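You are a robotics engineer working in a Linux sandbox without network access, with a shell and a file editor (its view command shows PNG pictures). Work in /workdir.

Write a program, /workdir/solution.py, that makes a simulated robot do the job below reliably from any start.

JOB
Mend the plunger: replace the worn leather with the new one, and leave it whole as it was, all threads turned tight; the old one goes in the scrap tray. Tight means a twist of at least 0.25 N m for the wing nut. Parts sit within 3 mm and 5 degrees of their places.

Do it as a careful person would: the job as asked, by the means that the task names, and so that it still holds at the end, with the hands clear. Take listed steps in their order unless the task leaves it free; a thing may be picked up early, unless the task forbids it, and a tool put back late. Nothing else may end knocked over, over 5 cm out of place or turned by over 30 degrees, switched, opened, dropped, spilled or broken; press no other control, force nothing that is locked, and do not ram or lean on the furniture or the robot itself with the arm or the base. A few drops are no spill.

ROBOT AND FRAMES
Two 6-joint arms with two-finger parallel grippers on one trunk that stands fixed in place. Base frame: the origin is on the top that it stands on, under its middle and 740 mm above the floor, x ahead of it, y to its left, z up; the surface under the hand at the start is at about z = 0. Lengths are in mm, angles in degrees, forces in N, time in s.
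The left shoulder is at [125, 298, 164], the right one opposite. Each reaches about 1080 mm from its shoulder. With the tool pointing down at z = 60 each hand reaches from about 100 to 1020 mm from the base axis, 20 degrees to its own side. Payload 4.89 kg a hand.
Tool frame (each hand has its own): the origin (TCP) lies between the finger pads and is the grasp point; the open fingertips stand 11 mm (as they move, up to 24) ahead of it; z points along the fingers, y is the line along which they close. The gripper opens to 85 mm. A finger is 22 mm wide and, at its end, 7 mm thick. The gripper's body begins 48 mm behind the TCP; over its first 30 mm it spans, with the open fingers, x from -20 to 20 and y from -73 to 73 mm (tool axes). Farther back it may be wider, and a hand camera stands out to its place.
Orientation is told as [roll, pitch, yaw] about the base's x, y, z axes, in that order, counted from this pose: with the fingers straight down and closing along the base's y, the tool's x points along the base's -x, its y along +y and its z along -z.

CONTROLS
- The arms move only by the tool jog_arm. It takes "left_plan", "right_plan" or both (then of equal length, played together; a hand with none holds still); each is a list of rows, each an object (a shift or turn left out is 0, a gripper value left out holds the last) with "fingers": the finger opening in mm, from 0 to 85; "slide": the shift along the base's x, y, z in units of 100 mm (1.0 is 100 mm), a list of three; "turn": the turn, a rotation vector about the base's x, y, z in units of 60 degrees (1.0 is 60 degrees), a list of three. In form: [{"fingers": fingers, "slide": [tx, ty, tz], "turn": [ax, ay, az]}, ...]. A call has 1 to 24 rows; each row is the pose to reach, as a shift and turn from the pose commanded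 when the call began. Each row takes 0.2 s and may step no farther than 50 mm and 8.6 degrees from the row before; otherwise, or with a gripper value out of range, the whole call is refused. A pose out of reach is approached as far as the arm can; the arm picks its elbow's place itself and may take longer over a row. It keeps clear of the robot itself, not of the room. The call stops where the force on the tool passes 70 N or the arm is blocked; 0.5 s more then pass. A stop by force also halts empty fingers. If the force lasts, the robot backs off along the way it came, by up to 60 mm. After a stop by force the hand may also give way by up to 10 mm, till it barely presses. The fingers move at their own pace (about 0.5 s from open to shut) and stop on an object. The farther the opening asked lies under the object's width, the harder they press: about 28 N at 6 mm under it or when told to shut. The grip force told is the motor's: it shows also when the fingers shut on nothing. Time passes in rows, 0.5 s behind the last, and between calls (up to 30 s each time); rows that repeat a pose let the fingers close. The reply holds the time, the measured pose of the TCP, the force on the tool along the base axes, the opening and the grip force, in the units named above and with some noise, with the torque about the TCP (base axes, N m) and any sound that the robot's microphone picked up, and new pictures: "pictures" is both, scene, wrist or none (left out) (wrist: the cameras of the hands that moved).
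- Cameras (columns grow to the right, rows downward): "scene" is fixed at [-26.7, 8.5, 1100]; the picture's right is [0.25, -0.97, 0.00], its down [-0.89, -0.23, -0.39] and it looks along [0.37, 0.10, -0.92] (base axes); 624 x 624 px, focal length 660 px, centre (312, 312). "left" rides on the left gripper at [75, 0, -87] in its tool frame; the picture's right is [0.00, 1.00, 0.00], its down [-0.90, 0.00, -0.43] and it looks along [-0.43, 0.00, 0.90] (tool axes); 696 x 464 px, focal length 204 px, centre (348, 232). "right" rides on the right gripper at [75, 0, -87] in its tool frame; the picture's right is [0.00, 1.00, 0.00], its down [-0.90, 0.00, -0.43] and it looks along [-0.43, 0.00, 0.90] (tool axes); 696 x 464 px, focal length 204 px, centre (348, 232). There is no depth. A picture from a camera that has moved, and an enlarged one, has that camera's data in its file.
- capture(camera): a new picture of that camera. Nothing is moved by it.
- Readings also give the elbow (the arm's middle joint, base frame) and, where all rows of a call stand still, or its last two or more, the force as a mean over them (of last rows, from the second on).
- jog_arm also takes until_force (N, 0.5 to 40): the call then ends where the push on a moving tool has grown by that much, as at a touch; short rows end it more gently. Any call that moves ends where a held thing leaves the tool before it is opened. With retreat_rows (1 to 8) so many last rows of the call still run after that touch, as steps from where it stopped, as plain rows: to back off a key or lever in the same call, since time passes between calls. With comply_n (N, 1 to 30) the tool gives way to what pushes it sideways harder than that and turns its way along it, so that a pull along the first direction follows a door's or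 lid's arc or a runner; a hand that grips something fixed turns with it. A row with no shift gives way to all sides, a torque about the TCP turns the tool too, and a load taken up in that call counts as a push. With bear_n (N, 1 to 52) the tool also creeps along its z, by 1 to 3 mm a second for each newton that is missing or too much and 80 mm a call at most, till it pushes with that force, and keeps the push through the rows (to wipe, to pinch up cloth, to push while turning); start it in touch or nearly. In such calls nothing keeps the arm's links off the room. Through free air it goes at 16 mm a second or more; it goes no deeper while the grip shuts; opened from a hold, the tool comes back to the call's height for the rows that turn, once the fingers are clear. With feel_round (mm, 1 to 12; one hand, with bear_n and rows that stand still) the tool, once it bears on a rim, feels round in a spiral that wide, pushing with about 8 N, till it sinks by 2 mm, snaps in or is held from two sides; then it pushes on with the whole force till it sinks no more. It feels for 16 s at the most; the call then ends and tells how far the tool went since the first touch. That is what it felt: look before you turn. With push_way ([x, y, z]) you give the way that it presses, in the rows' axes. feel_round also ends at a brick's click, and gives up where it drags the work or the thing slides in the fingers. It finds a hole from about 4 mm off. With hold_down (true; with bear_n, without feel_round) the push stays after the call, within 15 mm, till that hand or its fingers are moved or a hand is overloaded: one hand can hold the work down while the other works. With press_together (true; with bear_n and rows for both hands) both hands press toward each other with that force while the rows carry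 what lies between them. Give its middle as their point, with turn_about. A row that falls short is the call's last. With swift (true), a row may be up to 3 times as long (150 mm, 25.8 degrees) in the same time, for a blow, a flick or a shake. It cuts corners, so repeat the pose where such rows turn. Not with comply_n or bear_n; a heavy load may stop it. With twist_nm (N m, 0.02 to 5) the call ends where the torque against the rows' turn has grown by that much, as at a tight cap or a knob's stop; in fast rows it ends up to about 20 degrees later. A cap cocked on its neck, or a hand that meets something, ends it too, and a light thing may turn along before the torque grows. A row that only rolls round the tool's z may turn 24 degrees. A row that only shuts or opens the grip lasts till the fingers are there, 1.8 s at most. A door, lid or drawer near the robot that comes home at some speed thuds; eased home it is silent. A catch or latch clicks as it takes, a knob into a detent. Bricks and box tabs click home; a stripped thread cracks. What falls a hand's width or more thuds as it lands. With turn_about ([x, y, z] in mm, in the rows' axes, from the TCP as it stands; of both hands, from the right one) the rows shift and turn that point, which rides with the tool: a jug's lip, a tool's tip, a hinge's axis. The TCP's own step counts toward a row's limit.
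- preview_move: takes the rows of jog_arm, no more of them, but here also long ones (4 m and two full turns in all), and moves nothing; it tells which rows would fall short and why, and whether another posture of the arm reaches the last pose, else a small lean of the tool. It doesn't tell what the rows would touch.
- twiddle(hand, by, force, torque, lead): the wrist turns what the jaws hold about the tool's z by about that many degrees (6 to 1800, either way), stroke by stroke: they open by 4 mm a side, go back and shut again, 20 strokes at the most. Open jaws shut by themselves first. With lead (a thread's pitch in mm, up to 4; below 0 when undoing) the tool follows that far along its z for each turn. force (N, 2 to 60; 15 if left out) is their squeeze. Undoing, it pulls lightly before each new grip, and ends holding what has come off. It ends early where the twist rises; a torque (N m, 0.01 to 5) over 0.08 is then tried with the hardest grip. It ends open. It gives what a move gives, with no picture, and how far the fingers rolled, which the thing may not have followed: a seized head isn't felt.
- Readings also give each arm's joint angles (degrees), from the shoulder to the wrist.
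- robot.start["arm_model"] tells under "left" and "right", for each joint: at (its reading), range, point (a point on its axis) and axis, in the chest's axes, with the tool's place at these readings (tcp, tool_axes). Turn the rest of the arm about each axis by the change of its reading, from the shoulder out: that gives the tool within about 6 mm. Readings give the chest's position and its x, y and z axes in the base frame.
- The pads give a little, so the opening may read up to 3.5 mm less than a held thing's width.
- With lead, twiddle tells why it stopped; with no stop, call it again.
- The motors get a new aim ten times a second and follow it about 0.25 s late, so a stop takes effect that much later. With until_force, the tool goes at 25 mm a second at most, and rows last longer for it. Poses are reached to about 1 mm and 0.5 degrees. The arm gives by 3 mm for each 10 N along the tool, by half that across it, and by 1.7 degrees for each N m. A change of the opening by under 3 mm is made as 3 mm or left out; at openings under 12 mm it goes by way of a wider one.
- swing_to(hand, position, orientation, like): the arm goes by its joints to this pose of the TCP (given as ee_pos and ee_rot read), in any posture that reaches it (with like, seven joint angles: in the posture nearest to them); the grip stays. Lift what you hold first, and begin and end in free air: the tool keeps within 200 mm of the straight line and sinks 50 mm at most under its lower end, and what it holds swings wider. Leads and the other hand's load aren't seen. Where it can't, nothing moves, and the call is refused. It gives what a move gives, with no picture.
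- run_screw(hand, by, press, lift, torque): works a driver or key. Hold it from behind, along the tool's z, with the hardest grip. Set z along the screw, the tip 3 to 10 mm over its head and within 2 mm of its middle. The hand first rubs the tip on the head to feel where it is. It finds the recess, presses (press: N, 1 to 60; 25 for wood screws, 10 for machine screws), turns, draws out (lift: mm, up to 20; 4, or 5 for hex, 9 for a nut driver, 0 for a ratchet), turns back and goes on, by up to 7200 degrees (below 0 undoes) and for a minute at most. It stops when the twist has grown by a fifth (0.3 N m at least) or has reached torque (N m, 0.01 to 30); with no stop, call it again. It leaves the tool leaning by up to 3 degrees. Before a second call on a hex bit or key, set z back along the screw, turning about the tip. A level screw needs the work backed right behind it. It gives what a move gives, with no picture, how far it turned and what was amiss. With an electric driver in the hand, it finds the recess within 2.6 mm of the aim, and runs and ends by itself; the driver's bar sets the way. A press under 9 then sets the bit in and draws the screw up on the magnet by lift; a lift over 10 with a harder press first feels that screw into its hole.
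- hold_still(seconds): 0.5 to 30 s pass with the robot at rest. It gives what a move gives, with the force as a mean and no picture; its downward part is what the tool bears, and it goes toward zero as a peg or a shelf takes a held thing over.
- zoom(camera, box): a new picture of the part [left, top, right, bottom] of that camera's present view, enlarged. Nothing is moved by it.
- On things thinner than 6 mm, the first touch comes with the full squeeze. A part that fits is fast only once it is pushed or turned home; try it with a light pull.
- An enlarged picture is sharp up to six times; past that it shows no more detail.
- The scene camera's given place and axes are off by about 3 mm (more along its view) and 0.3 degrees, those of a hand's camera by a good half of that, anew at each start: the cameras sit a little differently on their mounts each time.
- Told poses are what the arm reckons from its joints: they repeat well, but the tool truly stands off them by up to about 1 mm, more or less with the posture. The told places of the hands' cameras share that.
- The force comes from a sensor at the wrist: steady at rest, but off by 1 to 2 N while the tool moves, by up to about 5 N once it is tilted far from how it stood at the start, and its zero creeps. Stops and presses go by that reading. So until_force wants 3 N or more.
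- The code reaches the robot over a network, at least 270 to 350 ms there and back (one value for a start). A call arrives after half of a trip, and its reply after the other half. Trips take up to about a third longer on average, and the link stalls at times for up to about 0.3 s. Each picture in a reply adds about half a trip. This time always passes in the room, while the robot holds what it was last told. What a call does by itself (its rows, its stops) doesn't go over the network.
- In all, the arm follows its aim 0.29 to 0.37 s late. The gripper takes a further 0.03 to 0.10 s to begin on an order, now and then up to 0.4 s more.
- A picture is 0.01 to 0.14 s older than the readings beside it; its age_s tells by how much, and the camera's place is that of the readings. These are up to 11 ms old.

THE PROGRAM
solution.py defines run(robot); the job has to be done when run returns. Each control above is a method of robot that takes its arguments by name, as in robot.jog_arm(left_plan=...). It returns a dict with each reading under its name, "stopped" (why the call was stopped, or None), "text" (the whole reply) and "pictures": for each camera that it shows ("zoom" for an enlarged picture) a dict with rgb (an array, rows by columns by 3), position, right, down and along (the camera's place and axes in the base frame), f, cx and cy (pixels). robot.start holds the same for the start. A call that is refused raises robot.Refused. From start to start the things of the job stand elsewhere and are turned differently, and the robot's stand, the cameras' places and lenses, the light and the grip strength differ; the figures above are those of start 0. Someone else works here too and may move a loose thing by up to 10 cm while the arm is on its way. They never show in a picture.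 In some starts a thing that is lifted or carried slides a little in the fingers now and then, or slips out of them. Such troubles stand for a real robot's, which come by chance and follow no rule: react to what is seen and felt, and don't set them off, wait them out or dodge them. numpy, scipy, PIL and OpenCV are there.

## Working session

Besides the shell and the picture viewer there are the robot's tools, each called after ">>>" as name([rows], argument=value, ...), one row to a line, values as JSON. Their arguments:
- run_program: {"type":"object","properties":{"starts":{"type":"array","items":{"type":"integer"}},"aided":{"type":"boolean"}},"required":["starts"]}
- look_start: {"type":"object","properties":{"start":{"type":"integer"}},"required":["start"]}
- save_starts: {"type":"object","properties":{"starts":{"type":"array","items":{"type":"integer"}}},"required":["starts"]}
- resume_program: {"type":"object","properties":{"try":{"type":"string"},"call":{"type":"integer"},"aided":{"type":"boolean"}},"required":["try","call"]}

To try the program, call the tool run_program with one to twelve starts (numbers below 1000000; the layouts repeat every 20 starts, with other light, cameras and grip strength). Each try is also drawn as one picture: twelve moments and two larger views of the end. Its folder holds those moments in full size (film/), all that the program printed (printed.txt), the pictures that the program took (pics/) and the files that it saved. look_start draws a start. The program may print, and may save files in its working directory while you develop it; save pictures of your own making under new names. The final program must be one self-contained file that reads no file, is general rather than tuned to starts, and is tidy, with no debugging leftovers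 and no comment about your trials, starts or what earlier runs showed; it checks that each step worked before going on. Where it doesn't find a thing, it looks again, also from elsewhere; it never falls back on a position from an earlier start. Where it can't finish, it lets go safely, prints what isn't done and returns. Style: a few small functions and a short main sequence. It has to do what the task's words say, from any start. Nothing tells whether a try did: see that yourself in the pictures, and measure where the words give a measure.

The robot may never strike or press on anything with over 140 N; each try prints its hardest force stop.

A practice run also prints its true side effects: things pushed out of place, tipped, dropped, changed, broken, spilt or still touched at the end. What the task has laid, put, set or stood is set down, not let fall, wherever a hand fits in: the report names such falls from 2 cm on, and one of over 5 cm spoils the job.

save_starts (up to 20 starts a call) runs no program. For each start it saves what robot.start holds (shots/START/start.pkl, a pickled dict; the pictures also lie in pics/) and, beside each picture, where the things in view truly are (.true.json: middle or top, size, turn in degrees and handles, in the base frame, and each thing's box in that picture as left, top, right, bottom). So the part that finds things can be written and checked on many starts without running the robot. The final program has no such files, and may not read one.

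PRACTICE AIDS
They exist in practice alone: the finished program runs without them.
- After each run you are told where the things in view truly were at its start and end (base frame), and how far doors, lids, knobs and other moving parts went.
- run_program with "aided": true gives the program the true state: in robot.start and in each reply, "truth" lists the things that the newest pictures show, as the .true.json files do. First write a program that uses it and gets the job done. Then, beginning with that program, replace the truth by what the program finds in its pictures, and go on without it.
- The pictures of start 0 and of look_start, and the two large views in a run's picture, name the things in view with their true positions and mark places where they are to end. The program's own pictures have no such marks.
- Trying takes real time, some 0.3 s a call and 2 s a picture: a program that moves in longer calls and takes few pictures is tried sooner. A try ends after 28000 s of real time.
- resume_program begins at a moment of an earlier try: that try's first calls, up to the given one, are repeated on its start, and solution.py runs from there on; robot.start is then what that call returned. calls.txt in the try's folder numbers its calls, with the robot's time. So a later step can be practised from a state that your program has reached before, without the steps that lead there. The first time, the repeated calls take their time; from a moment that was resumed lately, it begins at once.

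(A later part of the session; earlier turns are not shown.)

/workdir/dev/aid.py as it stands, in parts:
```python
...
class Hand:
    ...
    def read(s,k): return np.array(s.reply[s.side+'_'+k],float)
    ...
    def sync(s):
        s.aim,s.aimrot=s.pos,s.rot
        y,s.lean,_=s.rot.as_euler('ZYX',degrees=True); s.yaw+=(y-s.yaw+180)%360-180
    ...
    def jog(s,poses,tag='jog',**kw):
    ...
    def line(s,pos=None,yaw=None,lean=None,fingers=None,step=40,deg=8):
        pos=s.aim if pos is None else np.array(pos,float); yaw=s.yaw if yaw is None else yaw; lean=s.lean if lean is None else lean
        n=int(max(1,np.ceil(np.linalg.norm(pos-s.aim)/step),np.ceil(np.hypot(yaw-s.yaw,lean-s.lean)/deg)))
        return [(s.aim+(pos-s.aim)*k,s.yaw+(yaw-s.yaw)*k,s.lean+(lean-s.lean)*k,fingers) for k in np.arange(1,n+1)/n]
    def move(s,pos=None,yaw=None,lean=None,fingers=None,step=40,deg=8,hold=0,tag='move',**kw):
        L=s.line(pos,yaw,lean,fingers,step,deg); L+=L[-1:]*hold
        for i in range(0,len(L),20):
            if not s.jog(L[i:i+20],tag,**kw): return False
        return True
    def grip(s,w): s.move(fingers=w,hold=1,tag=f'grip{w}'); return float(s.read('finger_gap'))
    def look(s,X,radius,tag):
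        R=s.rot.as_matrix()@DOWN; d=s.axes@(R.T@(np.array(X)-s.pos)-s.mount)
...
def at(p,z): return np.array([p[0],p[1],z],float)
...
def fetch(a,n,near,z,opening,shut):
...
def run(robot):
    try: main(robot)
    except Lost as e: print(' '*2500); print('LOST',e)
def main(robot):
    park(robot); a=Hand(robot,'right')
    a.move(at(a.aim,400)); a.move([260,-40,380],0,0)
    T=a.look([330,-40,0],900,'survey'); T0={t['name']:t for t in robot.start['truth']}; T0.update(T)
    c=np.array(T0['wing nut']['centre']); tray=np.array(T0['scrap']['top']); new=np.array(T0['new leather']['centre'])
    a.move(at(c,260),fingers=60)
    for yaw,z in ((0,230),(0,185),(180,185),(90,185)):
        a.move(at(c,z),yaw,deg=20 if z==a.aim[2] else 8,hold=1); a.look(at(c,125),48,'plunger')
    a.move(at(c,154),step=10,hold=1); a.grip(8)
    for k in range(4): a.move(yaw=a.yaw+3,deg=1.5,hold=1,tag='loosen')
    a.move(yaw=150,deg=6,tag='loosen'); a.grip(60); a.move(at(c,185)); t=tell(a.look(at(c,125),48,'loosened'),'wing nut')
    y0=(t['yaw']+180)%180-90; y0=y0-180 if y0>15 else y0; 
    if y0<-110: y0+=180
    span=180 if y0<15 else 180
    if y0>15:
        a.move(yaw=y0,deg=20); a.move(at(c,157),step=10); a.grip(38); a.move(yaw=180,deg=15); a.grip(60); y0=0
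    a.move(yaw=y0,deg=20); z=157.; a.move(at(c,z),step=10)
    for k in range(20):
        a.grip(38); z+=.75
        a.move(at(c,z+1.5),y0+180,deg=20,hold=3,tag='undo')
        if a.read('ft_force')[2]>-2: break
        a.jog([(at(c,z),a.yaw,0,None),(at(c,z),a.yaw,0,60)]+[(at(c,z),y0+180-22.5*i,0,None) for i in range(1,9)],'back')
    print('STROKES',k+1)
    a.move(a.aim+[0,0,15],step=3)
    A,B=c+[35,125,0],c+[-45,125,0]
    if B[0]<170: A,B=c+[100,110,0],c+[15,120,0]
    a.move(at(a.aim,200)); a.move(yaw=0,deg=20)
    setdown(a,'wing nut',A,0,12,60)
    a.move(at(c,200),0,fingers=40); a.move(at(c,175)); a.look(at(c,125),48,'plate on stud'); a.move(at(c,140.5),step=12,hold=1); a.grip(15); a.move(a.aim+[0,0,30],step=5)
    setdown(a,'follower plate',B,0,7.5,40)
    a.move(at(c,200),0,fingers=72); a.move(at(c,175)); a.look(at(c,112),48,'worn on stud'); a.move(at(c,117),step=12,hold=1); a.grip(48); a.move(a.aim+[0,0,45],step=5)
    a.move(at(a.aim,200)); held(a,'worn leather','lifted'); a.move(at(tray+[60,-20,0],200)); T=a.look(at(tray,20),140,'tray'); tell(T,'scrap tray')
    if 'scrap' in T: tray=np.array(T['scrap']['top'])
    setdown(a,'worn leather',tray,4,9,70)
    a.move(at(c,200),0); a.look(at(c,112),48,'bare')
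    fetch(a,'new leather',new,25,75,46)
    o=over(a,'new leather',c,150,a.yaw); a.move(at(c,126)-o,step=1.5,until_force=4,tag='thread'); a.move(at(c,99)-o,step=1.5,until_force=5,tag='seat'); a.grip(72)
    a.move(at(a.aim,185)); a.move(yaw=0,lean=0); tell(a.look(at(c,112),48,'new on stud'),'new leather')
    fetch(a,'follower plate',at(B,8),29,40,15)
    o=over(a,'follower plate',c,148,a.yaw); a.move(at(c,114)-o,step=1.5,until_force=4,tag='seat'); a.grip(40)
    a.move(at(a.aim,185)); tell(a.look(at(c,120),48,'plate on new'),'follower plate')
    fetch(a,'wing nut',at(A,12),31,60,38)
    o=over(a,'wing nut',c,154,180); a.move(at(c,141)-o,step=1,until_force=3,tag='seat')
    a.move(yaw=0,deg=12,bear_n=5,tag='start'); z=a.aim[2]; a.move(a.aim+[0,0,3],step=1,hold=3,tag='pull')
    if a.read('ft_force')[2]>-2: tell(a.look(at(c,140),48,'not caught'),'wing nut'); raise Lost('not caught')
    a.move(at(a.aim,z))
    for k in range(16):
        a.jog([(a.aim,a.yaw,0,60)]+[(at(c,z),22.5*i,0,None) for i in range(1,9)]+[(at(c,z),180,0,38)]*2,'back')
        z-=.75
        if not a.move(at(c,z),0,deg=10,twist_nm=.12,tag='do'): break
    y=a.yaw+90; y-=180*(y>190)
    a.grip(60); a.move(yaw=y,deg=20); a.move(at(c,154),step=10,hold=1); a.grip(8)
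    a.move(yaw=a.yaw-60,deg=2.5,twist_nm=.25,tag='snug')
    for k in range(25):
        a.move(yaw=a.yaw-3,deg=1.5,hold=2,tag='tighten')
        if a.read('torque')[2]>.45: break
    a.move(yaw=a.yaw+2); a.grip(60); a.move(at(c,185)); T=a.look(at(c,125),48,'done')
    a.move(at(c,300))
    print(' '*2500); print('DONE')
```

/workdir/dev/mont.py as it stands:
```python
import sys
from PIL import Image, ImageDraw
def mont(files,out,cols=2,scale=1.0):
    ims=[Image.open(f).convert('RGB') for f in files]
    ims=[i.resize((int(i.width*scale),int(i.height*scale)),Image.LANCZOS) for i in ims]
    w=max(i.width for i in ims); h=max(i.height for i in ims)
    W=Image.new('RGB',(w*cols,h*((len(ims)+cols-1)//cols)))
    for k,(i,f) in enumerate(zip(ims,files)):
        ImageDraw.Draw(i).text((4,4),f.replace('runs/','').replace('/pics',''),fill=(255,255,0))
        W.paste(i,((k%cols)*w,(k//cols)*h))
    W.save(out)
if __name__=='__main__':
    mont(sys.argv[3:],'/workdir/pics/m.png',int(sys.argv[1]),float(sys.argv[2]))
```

```bash
cd /workdir; for s in 1 5 6; do grep -E '^(undo|grip38|loosen)' runs/013_start$s/printed.txt | tail -4 | cut -c1-130; done; echo; grep -B1 -A8 'GRASP follower' runs/013_start3/printed.txt | cut -c1-200; grep -A22 '^do.*stopped' runs/013_start7/printed.txt | cut -c1-130 | grep -v move; python3 dev/mont.py 3 0.7 $(ls runs/013_start3/pics/*zoom.png | tail -5 | head -3)
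```

```text
loosen t=39.6 p=[304.6,-50.2,154.7] r=[0.1,-0.1,150.2] F=[-4.3,-0.6,4.0] Tz=-0.05 gap=19.2 g=30.7
grip38 t=49.4 p=[304.6,-49.8,157.2] r=[0.0,-0.1,56.1] F=[0.3,0.5,0.4] Tz=0.0 gap=46.8 g=30.3
grip38 t=60.7 p=[305.1,-50.0,157.4] r=[0.1,0.0,-0.1] F=[0.0,-0.2,3.0] Tz=-0.02 gap=46.8 g=30.5
undo t=64.1 p=[303.8,-50.2,158.2] r=[0.3,-0.2,-179.6] F=[-4.2,-0.4,-1.7] Tz=-0.04 gap=46.8 g=30.2
loosen t=39.6 p=[205.3,-99.8,154.6] r=[-0.1,0.1,149.9] F=[-0.4,-0.4,3.0] Tz=-0.05 gap=19.2 g=27.2
grip38 t=47.9 p=[205.0,-100.0,157.9] r=[-0.1,0.1,55.0] F=[-0.3,-1.3,3.8] Tz=0.01 gap=46.8 g=22.7
grip38 t=57.6 p=[205.6,-99.7,157.4] r=[0.1,0.0,0.1] F=[-0.5,-1.1,3.4] Tz=0.01 gap=46.8 g=23.1
undo t=61.0 p=[204.9,-99.6,158.2] r=[0.0,-0.2,179.9] F=[-0.1,-0.4,-1.9] Tz=0.06 gap=46.8 g=23.3
grip38 t=125.8 p=[205.3,-100.0,162.9] r=[-0.1,-0.1,0.1] F=[-0.2,0.3,0.2] Tz=0.0 gap=46.8 g=24.6
undo t=130.2 p=[205.1,-100.0,163.5] r=[-0.2,0.0,179.8] F=[0.6,0.5,-4.4] Tz=-0.04 gap=46.8 g=24.3
grip38 t=135.9 p=[205.2,-100.0,164.4] r=[-0.1,0.0,0.0] F=[-0.1,-0.4,2.4] Tz=-0.01 gap=46.8 g=24.6
undo t=139.3 p=[204.9,-100.0,165.3] r=[-0.1,0.0,180.0] F=[0.2,0.0,-0.2] Tz=-0.04 gap=46.8 g=23.9

move t=265.3 p=[313.0,-91.9,197.6] r=[3.1,-1.8,0.0] F=[0.1,-0.3,-0.3] Tz=-0.01 gap=72.4 g=0.0
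GRASP follower plate (0, 0)
move t=267.4 p=[266.5,33.6,197.9] r=[2.8,-1.9,0.0] F=[0.5,-0.5,0.6] Tz=0.01 gap=40.4 g=0.0
   TRUE follower plate [260.0, 24.0, 8.0] yaw -90.0 tilt 0
move t=269.7 p=[266.6,32.9,62.0] r=[3.0,-1.8,0.0] F=[-0.2,-0.3,0.9] Tz=0.0 gap=40.4 g=0.1
   TRUE follower plate [260.0, 24.0, 8.0] yaw -90.0 tilt 0
move t=272.9 p=[267.0,33.1,29.0] r=[2.9,-1.6,0.0] F=[-1.0,0.6,7.2] Tz=0.01 gap=42.0 g=7.7
grip15 t=275.0 p=[266.9,32.8,29.5] r=[3.3,-2.0,0.0] F=[-0.1,1.0,3.3] Tz=0.02 gap=21.2 g=7.0 stopped in row 1 (right hand): the held thing left the tool; the commanded pose is now the measured one
move t=277.0 p=[266.4,32.1,199.6] r=[0.3,-1.9,0.1] F=[0.2,0.0,-0.3] Tz=-0.01 gap=15.2 g=0.0
   TRUE follower plate [260.0, 26.0, 8.0] yaw -87.0 tilt 0
do t=430.1 p=[305.0,-100.0,155.2] r=[-0.1,0.1,9.9] F=[-3.9,-0.5,0.9] Tz=-0.04 gap=46.9 g=30.8 stopped in row 18 (right hand): the 
grip60 t=431.4 p=[305.8,-100.3,155.2] r=[-0.1,0.1,9.9] F=[-0.6,-0.2,-0.3] Tz=0.02 gap=59.8 g=0.1
grip8 t=436.4 p=[305.4,-100.3,153.9] r=[0.2,0.1,100.2] F=[-3.4,-0.3,-0.1] Tz=0.03 gap=19.7 g=30.6
snug t=441.5 p=[305.3,-99.5,155.2] r=[0.1,-0.1,55.6] F=[-1.5,0.3,-0.1] Tz=0.03 gap=18.0 g=28.1 stopped in row 19 (right hand): the
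tighten t=443.2 p=[305.3,-99.5,155.4] r=[0.1,-0.1,52.9] F=[-0.5,0.0,0.4] Tz=0.26 gap=18.4 g=28.4
tighten t=444.9 p=[305.1,-99.7,155.5] r=[-0.1,0.0,50.0] F=[-1.0,-0.2,-1.1] Tz=0.33 gap=18.4 g=29.7
tighten t=446.7 p=[304.9,-99.8,155.5] r=[-0.2,0.1,47.5] F=[-1.4,-1.3,1.3] Tz=0.56 gap=18.7 g=30.5
grip60 t=449.3 p=[305.2,-99.1,154.8] r=[-0.1,-0.2,48.3] F=[-0.8,0.7,-0.2] Tz=0.0 gap=60.9 g=0.1
                                                                                                                                  
DONE
```

View /workdir/pics/m.png

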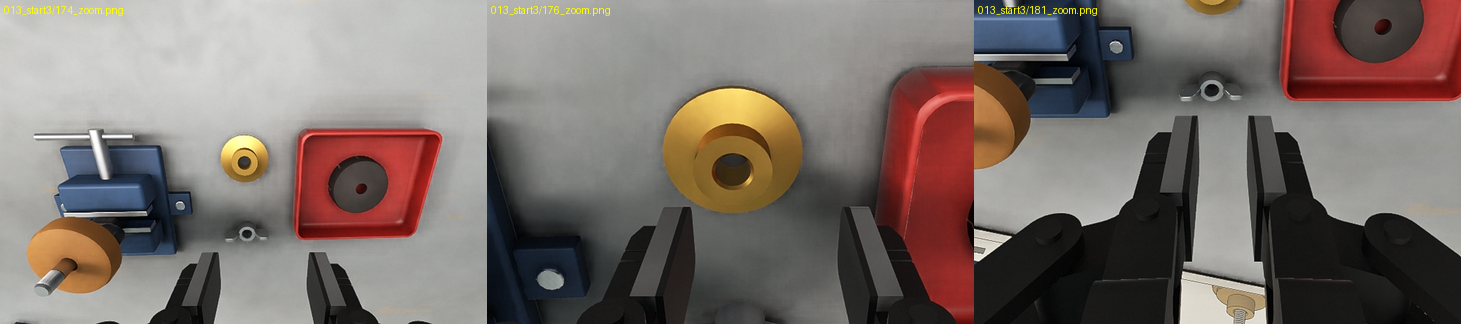

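```bash
cd /workdir; grep -B16 'GRASP follower' runs/013_start3/printed.txt | cut -c1-230; python3 dev/mont.py 3 0.7 $(ls runs/013_start3/pics/*zoom.png | tail -8 | head -3)
```

```text
   TRUE new leather [192.0, -95.0, 183.0] yaw 21.0 tilt 0
   OFFSET [ -0.6  -0.4 -17. ]
move t=245.4 p=[304.7,-100.4,199.9] r=[0.1,0.1,0.0] F=[-0.5,-0.3,0.2] Tz=0.0 gap=53.2 g=24.4
   TRUE new leather [305.0, -101.0, 183.0] yaw 21.0 tilt 0
   OFFSET [  0.3  -0.6 -16.9]
move t=247.8 p=[305.1,-100.0,166.8] r=[0.1,0.1,0.0] F=[0.2,-0.2,0.5] Tz=-0.02 gap=53.2 g=24.4
   TRUE new leather [305.0, -100.0, 150.0] yaw 21.0 tilt 0
   OFFSET [ -0.1   0.  -16.8]
move t=249.6 p=[305.0,-100.0,166.9] r=[0.1,0.1,0.0] F=[0.1,-0.2,0.9] Tz=-0.01 gap=53.2 g=24.4
thread t=253.8 p=[304.8,-99.8,142.9] r=[0.0,0.1,0.0] F=[-0.1,-0.1,1.0] Tz=-0.01 gap=53.2 g=24.4
seat t=258.4 p=[305.9,-99.9,126.4] r=[-1.2,0.4,-0.1] F=[0.0,-0.8,7.1] Tz=-0.04 gap=60.8 g=0.0 stopped in row 18 (right hand): the force on the tool changed by as much as was asked; the commanded pose now 
grip72 t=261.1 p=[312.4,-91.5,124.9] r=[3.0,-1.3,0.0] F=[-0.1,-0.8,0.4] Tz=-0.01 gap=72.4 g=0.0
move t=262.5 p=[312.0,-91.8,183.1] r=[3.0,-1.4,0.0] F=[0.0,-0.2,-0.2] Tz=-0.02 gap=72.4 g=0.1
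move t=263.6 p=[312.1,-91.7,182.9] r=[3.1,-1.9,0.0] F=[0.2,-0.3,-0.2] Tz=0.0 gap=72.4 g=0.0
   TRUE new leather [305.0, -99.0, 103.0] yaw 56.0 tilt 0
move t=265.3 p=[313.0,-91.9,197.6] r=[3.1,-1.8,0.0] F=[0.1,-0.3,-0.3] Tz=-0.01 gap=72.4 g=0.0
GRASP follower plate (0, 0)
```

View /workdir/pics/m.png

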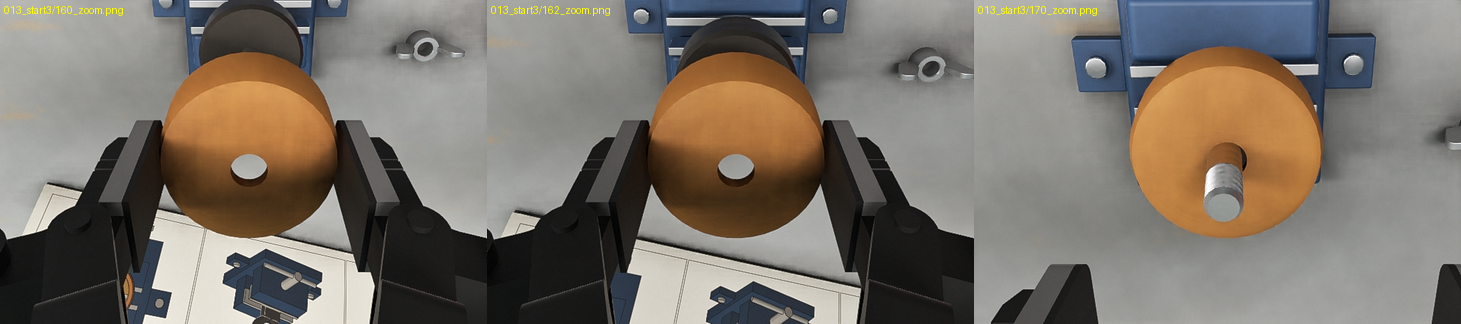

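```bash
cd /workdir; python3 - <<'E'
s=open('dev/aid.py').read()
s=s.replace("LOG=[]","""LOG=[]
_print=print
def print(*a):
    with open('trace.txt','a') as f: _print(*a,file=f)""")
s=s.replace("print(' '*2500); print('DONE')","_print('DONE')").replace("print(' '*2500); print('LOST',e)","_print('LOST',e)")
s=s.replace("""            if not s.jog(L[i:i+20],tag,**kw): return False
""","""            if not s.jog(L[i:i+20],tag,**kw): return False
        if tag=='move' and np.linalg.norm(s.read('ft_force'))<3 and np.linalg.norm(s.pos-s.aim)>3:
            print('RESYNC'); g=L[-1]; s.sync(); s.jog(s.line(*g),tag)
""")
s=s.replace("""        a.move(at(c,z+1.5),y0+180,deg=20,hold=3,tag='undo')
        if a.read('ft_force')[2]>-2: break
""","""        a.move(at(c,z+2),y0+180,deg=20,hold=2,tag='undo')
        if a.read('ft_force')[2]>-2.5 and a.move(a.aim+[0,0,7],step=1,until_force=4,tag='pull'): break
""")
s=s.replace("a.move(a.aim+[0,0,3],step=1,hold=3,tag='pull')\n    if a.read('ft_force')[2]>-2:","free=a.move(a.aim+[0,0,7],step=1,until_force=9,tag='pull')\n    if free:")
s=s.replace("fetch(a,'new leather',new,25,75,46)","fetch(a,'new leather',new,24,75,52)")
s=s.replace("a.move(at(c,z))\n","a.move(at(c,z))\n")
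s=s.replace("if a.read('torque')[2]>.45: break","if a.read('torque')[2]>.45: break")
s=s.replace("if y0>15:\n","if y0>15:\n").replace("a.move(yaw=150,deg=6,tag='loosen')","a.move(yaw=180,deg=8,tag='loosen')")
s=s.replace("    for k in range(4): a.move(yaw=a.yaw+3,deg=1.5,hold=1,tag='loosen')\n","")
s=s.replace("y0=(t['yaw']+180)%180-90; y0=y0-180 if y0>15 else y0; ","y0=(t['yaw']+180)%180-90; y0=y0-180 if y0>15 else y0; print('Y0',y0)")
open('dev/aid.py','w').write(s)
E
cp dev/aid.py solution.py
```

```text
(no output)
```

>>> run_program(starts=[5,1,2,4,6,8,9,10], aided=true)

```text
start 5: the program ran to its end; ended at 430 s after 208 calls; force stops 0; side effects: none; picture: runs/014_start5/film.png
truly, at the start (base frame, mm): new leather middle [135.0, -258.0, 9.0], turned -35.0 degrees; follower plate middle [205.0, -100.0, 119.0], turned -90.0 degrees; wing nut middle [205.0, -100.0, 138.0], turned -90.0 degrees; worn leather middle [205.0, -100.0, 103.0], turned -90.0 degrees; scrap top [185.0, 140.0, 4.0], turned -90.0 degrees; leaflet middle [504.0, -230.0, 133.0], turned -100.0 degrees; grease tin middle [640.0, -580.0, 25.0], turned -90.0 degrees
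truly, at the end (base frame, mm): new leather middle [205.0, -100.0, 103.0], turned -35.0 degrees; follower plate middle [205.0, -100.0, 119.0], turned -90.0 degrees; wing nut middle [205.0, -100.0, 139.0], turned 80.0 degrees; worn leather middle [186.0, 140.0, 13.0], turned -90.0 degrees; scrap top [185.0, 140.0, 4.0], turned -90.0 degrees; scrap tray middle [185.0, 140.0, 14.0], turned -90.0 degrees; leaflet middle [504.0, -230.0, 133.0], turned -100.0 degrees
DONE

start 1: the program ran to its end; ended at 457 s after 208 calls; force stops 0; side effects: none; picture: runs/014_start1/film.png
truly, at the start (base frame, mm): new leather middle [165.0, -63.0, 9.0], turned 172.0 degrees; follower plate middle [305.0, -50.0, 119.0], turned -90.0 degrees; wing nut middle [305.0, -50.0, 138.0], turned -90.0 degrees; worn leather middle [305.0, -50.0, 103.0], turned -90.0 degrees; scrap top [285.0, 190.0, 4.0], turned -90.0 degrees; leaflet middle [545.0, -35.0, 133.0], turned -102.0 degrees; scrap tray middle [285.0, 190.0, 14.0], turned -90.0 degrees
truly, at the end (base frame, mm): new leather middle [305.0, -50.0, 103.0], turned 172.0 degrees; follower plate middle [304.0, -50.0, 119.0], turned -90.0 degrees; wing nut middle [305.0, -50.0, 139.0], turned 76.0 degrees; worn leather middle [285.0, 190.0, 13.0], turned -90.0 degrees; scrap top [285.0, 190.0, 4.0], turned -90.0 degrees; leaflet middle [545.0, -35.0, 133.0], turned -102.0 degrees; scrap tray middle [285.0, 190.0, 14.0], turned -90.0 degrees
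DONE

start 2: the program ran to its end; ended at 204 s after 99 calls; force stops 0; side effects: none; picture: runs/014_start2/film.png
truly, at the start (base frame, mm): new leather middle [321.0, -54.0, 9.0], turned 50.0 degrees; follower plate middle [205.0, 0.0, 119.0], turned -90.0 degrees; wing nut middle [205.0, 0.0, 138.0], turned -90.0 degrees; worn leather middle [205.0, 0.0, 103.0], turned -90.0 degrees; scrap top [185.0, 240.0, 4.0], turned -90.0 degrees; leaflet middle [540.0, -28.0, 133.0], turned -77.0 degrees; scrap tray middle [185.0, 240.0, 14.0], turned -90.0 degrees
truly, at the end (base frame, mm): new leather middle [321.0, -54.0, 9.0], turned 50.0 degrees; follower plate middle [220.0, 119.0, 25.0], turned -90.0 degrees; wing nut middle [305.0, 110.0, 12.0], turned -87.0 degrees; worn leather middle [220.0, 119.0, 9.0], turned -90.0 degrees; scrap top [185.0, 240.0, 4.0], turned -90.0 degrees; scrap tray middle [185.0, 240.0, 14.0], turned -90.0 degrees; leaflet middle [540.0, -28.0, 133.0], turned -77.0 degrees
LOST worn leather

start 4: the program ran to its end; ended at 450 s after 207 calls; force stops 0; side effects: none; picture: runs/014_start4/film.png
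truly, at the start (base frame, mm): new leather middle [154.0, -163.0, 9.0], turned 83.0 degrees; follower plate middle [305.0, -150.0, 119.0], turned -90.0 degrees; wing nut middle [305.0, -150.0, 138.0], turned -90.0 degrees; worn leather middle [305.0, -150.0, 103.0], turned -90.0 degrees; scrap top [285.0, 90.0, 4.0], turned -90.0 degrees; leaflet middle [557.0, -146.0, 133.0], turned -107.0 degrees
truly, at the end (base frame, mm): new leather middle [305.0, -150.0, 103.0], turned 82.0 degrees; follower plate middle [305.0, -150.0, 119.0], turned -90.0 degrees; wing nut middle [305.0, -150.0, 139.0], turned 78.0 degrees; worn leather middle [284.0, 90.0, 13.0], turned -90.0 degrees; scrap top [285.0, 90.0, 4.0], turned -90.0 degrees; leaflet middle [557.0, -146.0, 133.0], turned -107.0 degrees; scrap tray middle [285.0, 90.0, 14.0], turned -90.0 degrees
DONE

start 6: the program ran to its end; ended at 447 s after 210 calls; force stops 0; side effects: none; picture: runs/014_start6/film.png
truly, at the start (base frame, mm): new leather middle [97.0, -191.0, 9.0], turned -126.0 degrees; follower plate middle [205.0, -100.0, 119.0], turned -90.0 degrees; wing nut middle [205.0, -100.0, 138.0], turned -90.0 degrees; worn leather middle [205.0, -100.0, 103.0], turned -90.0 degrees; scrap top [185.0, 140.0, 4.0], turned -90.0 degrees; leaflet middle [447.0, 11.0, 133.0], turned -98.0 degrees; grease tin middle [640.0, -580.0, 25.0], turned -90.0 degrees
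truly, at the end (base frame, mm): new leather middle [205.0, -100.0, 103.0], turned -125.0 degrees; follower plate middle [205.0, -100.0, 119.0], turned -90.0 degrees; wing nut middle [205.0, -100.0, 139.0], turned -102.0 degrees; worn leather middle [185.0, 140.0, 13.0], turned -91.0 degrees; scrap top [185.0, 140.0, 4.0], turned -90.0 degrees; leaflet middle [447.0, 11.0, 133.0], turned -98.0 degrees; scrap tray middle [185.0, 140.0, 14.0], turned -90.0 degrees
DONE

start 8: the program ran to its end; ended at 458 s after 206 calls; force stops 0; side effects: none; picture: runs/014_start8/film.png
truly, at the start (base frame, mm): new leather middle [160.0, -139.0, 9.0], turned 8.0 degrees; follower plate middle [255.0, 50.0, 119.0], turned -90.0 degrees; wing nut middle [255.0, 50.0, 138.0], turned -90.0 degrees; worn leather middle [255.0, 50.0, 103.0], turned -90.0 degrees; scrap top [235.0, 290.0, 4.0], turned -90.0 degrees; leaflet middle [529.0, 56.0, 133.0], turned -102.0 degrees
truly, at the end (base frame, mm): new leather middle [254.0, 50.0, 103.0], turned 9.0 degrees; follower plate middle [255.0, 49.0, 119.0], turned -90.0 degrees; wing nut middle [255.0, 50.0, 139.0], turned 60.0 degrees; worn leather middle [235.0, 290.0, 13.0], turned -90.0 degrees; scrap top [235.0, 290.0, 4.0], turned -90.0 degrees; leaflet middle [529.0, 56.0, 133.0], turned -102.0 degrees; scrap tray middle [235.0, 290.0, 14.0], turned -90.0 degrees
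DONE

start 9: the program ran to its end; ended at 472 s after 214 calls; force stops 0; side effects: none; picture: runs/014_start9/film.png
truly, at the start (base frame, mm): new leather middle [291.0, -221.0, 9.0], turned -139.0 degrees; follower plate middle [255.0, -100.0, 119.0], turned -90.0 degrees; wing nut middle [255.0, -100.0, 138.0], turned -90.0 degrees; worn leather middle [255.0, -100.0, 103.0], turned -90.0 degrees; scrap top [235.0, 140.0, 4.0], turned -90.0 degrees; leaflet middle [587.0, -57.0, 133.0], turned -81.0 degrees
truly, at the end (base frame, mm): new leather middle [255.0, -100.0, 103.0], turned -139.0 degrees; follower plate middle [255.0, -100.0, 119.0], turned -102.0 degrees; wing nut middle [255.0, -100.0, 139.0], turned 74.0 degrees; worn leather middle [236.0, 140.0, 13.0], turned -90.0 degrees; scrap top [235.0, 140.0, 4.0], turned -90.0 degrees; scrap tray middle [235.0, 140.0, 14.0], turned -90.0 degrees; leaflet middle [587.0, -57.0, 133.0], turned -81.0 degrees
DONE

start 10: the program ran to its end; ended at 216 s after 104 calls; force stops 0; side effects: none; picture: runs/014_start10/film.png
truly, at the start (base frame, mm): new leather middle [179.0, -77.0, 9.0], turned 18.0 degrees; follower plate middle [255.0, 50.0, 119.0], turned -90.0 degrees; wing nut middle [255.0, 50.0, 138.0], turned -90.0 degrees; worn leather middle [255.0, 50.0, 103.0], turned -90.0 degrees; scrap top [235.0, 290.0, 4.0], turned -90.0 degrees; leaflet middle [541.0, 53.0, 133.0], turned -99.0 degrees; scrap tray middle [235.0, 290.0, 14.0], turned -90.0 degrees
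truly, at the end (base frame, mm): new leather middle [179.0, -77.0, 9.0], turned 18.0 degrees; follower plate middle [210.0, 176.0, 25.0], turned -90.0 degrees; wing nut middle [291.0, 175.0, 12.0], turned -89.0 degrees; worn leather middle [210.0, 176.0, 9.0], turned -90.0 degrees; scrap top [235.0, 290.0, 4.0], turned -90.0 degrees; scrap tray middle [235.0, 290.0, 14.0], turned -90.0 degrees; leaflet middle [541.0, 53.0, 133.0], turned -99.0 degrees
LOST worn leather
```

```bash
cd /workdir; for d in runs/014_start*; do echo == $d; grep -E 'GRASP|MOVED|RESYNC|LOST|STROKES|reach|left the tool|sound|thud|crack' $d/trace.txt | cut -c1-230 | tr '\n' ';'; echo; grep OFFSET $d/trace.txt | sed 's/   OFFSET//; s/  */ /g' | tr -d '\n'; echo; done
```

```text
== runs/014_start1
STROKES 12;GRASP new leather (0, 0);GRASP follower plate (0, 0);GRASP wing nut (0, 0);
 [ 0. 0.4 -18.6] [ 0.9 -0.2 -19.6] [ 0.4 0.5 -21.1] [ -0.4 0. -21.3] [ 0.1 0.3 -13.7] [ 0.1 -0.1 -14. ] [ -0.2 0.2 -13.9] [ -0.3 0.6 -16.1] [ -0.4 0. -16.3] [ -0.4 0.1 -15.9] [ 0.3 0.3 -21.1] [ 0.3 0.3 -21.2] [ 1.1 0.1 -21.2] [ 0.1 -0.2 -19.3] [ 0.6 -0.3 -19. ] [ 0.6 0. -19.1]
== runs/014_start10
STROKES 12;
 [ 0.2 0. -19.1] [ 1.3 0. -19.6] [ 0.2 0.8 -21.1] [ 0.3 0.5 -21.6] [ -44.4 126.7 -189.7]
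== runs/014_start2
STROKES 12;
 [ -0.2 -0.1 -19.1] [ -0.2 0.3 -19.1] [ 0.4 -0.4 -21.5] [ 0.1 -0.4 -21.9] [ 15.2 119. -190.1]
== runs/014_start4
STROKES 12;GRASP new leather (0, 0);GRASP follower plate (0, 0);GRASP wing nut (0, 0);
 [ 0. 0.4 -18.6] [ 0.1 0.1 -18.5] [ 0. 0. -22.2] [ -0.2 -0.3 -21.9] [ -0.2 -0.1 -13.7] [ -1.1 0.3 -14.1] [ -0.1 0.3 -13.9] [ 0.1 0. -15.3] [ -0.3 0. -15.6] [ -0.1 0.1 -15.3] [ -0.3 0.1 -21.1] [ 0.2 -0.1 -22.3] [ -0.2 0.5 -22. ] [ 0.3 0.3 -19.6] [ 0.2 0.1 -20.2] [ 0.1 0.4 -19.9]
== runs/014_start5
STROKES 12;GRASP new leather (60, 15);GRASP follower plate (0, 0);GRASP wing nut (0, 0);
 [ 0.1 -0.4 -18.3] [ -0.7 -1.2 -17.9] [ 1. 0. -21.5] [ 0.8 -0.8 -21.7] [ 0. -0.1 -14.5] [ 0.1 -1.1 -13.7] [ 0.5 -0.1 -13.6] [ -0.3 -0.1 -15.5] [ -0.6 -0.1 -15.7] [ 0.2 -0.3 -15.8] [ 0.4 -0.6 -22.7] [ 0.4 -0.4 -22.6] [ 0.2 -0.6 -22. ] [ -0.2 0. -19.7] [ -0.2 -0.3 -19.2] [ -0.2 -0.5 -19.2]
== runs/014_start6
STROKES 12;GRASP new leather (90, 15);GRASP follower plate (0, 0);GRASP wing nut (0, 0);do t=430.6 p=[205.0,-102.4,156.1] r=[-0.5,-0.4,135.6] F=[0.3,0.1,-0.2] Tz=-0.01 gap=38.4 g=0.1 stopped in row 5 (right hand): the held thing left the tool; the commanded pose is now the measured one;
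 [ 0.1 -0.1 -19.1] [ 0.2 0.2 -18.8] [ 0.2 0.1 -21.4] [ 0. -0.2 -21.9] [ 0.4 0. -14. ] [ -0.3 -0.1 -13.9] [ 0. -0.1 -13.5] [ 0.1 0.7 -15.7] [ -0.7 -0.2 -15.8] [ 0. -0.1 -15.7] [ 0.9 -0.1 -21.9] [ 0.6 -0.3 -21.8] [ 0.4 -0.1 -21.9] [ -0.7 -0.5 -19.4] [ -0.1 1.2 -17.9] [ 0. 0.9 -17. ]
== runs/014_start8
STROKES 12;GRASP new leather (0, 0);GRASP follower plate (0, 0);GRASP wing nut (0, 0);
 [ 0.1 -0.3 -19.4] [ 0.3 -0.7 -18.7] [ 0.5 0.4 -21.9] [ 0.6 -0.4 -21.7] [ 0.3 0.6 -15.1] [ 0.2 0.5 -14.7] [ 0.6 0.2 -14.5] [ -0.8 0.1 -15.1] [ 0. -0.1 -15.2] [ 0.1 0.3 -15. ] [ 0.6 -0.1 -22.5] [ 0.1 0.1 -21.2] [ 0.2 -0.1 -21.2] [ 0.2 -0.2 -19.1] [ -0.9 -0.1 -19.5] [ -0.4 -0.6 -19.6]
== runs/014_start9
STROKES 12;GRASP new leather (0, 0);GRASP follower plate (0, 0);MOVED near follower plate;GRASP follower plate (0, 0);GRASP wing nut (0, 0);
 [ 0.2 0.2 -18.4] [ 0. -0.4 -18.4] [ 0.3 0.3 -22.1] [ 0.7 -0.5 -21.7] [ 0.3 0.1 -15. ] [ 0.2 0.2 -15. ] [ 0.4 0.1 -14.8] [ -0.1 0.2 -16.1] [ -0.1 -0.4 -16.2] [ -0.2 -0.5 -16.2] [ 0.4 0.5 -22.5] [ 0.4 -0.2 -22.4] [ 0.5 0. -22.1] [ 0.8 -0.2 -19.2] [ -0.9 0.1 -19.8] [ -0.6 0.4 -19.1]
```

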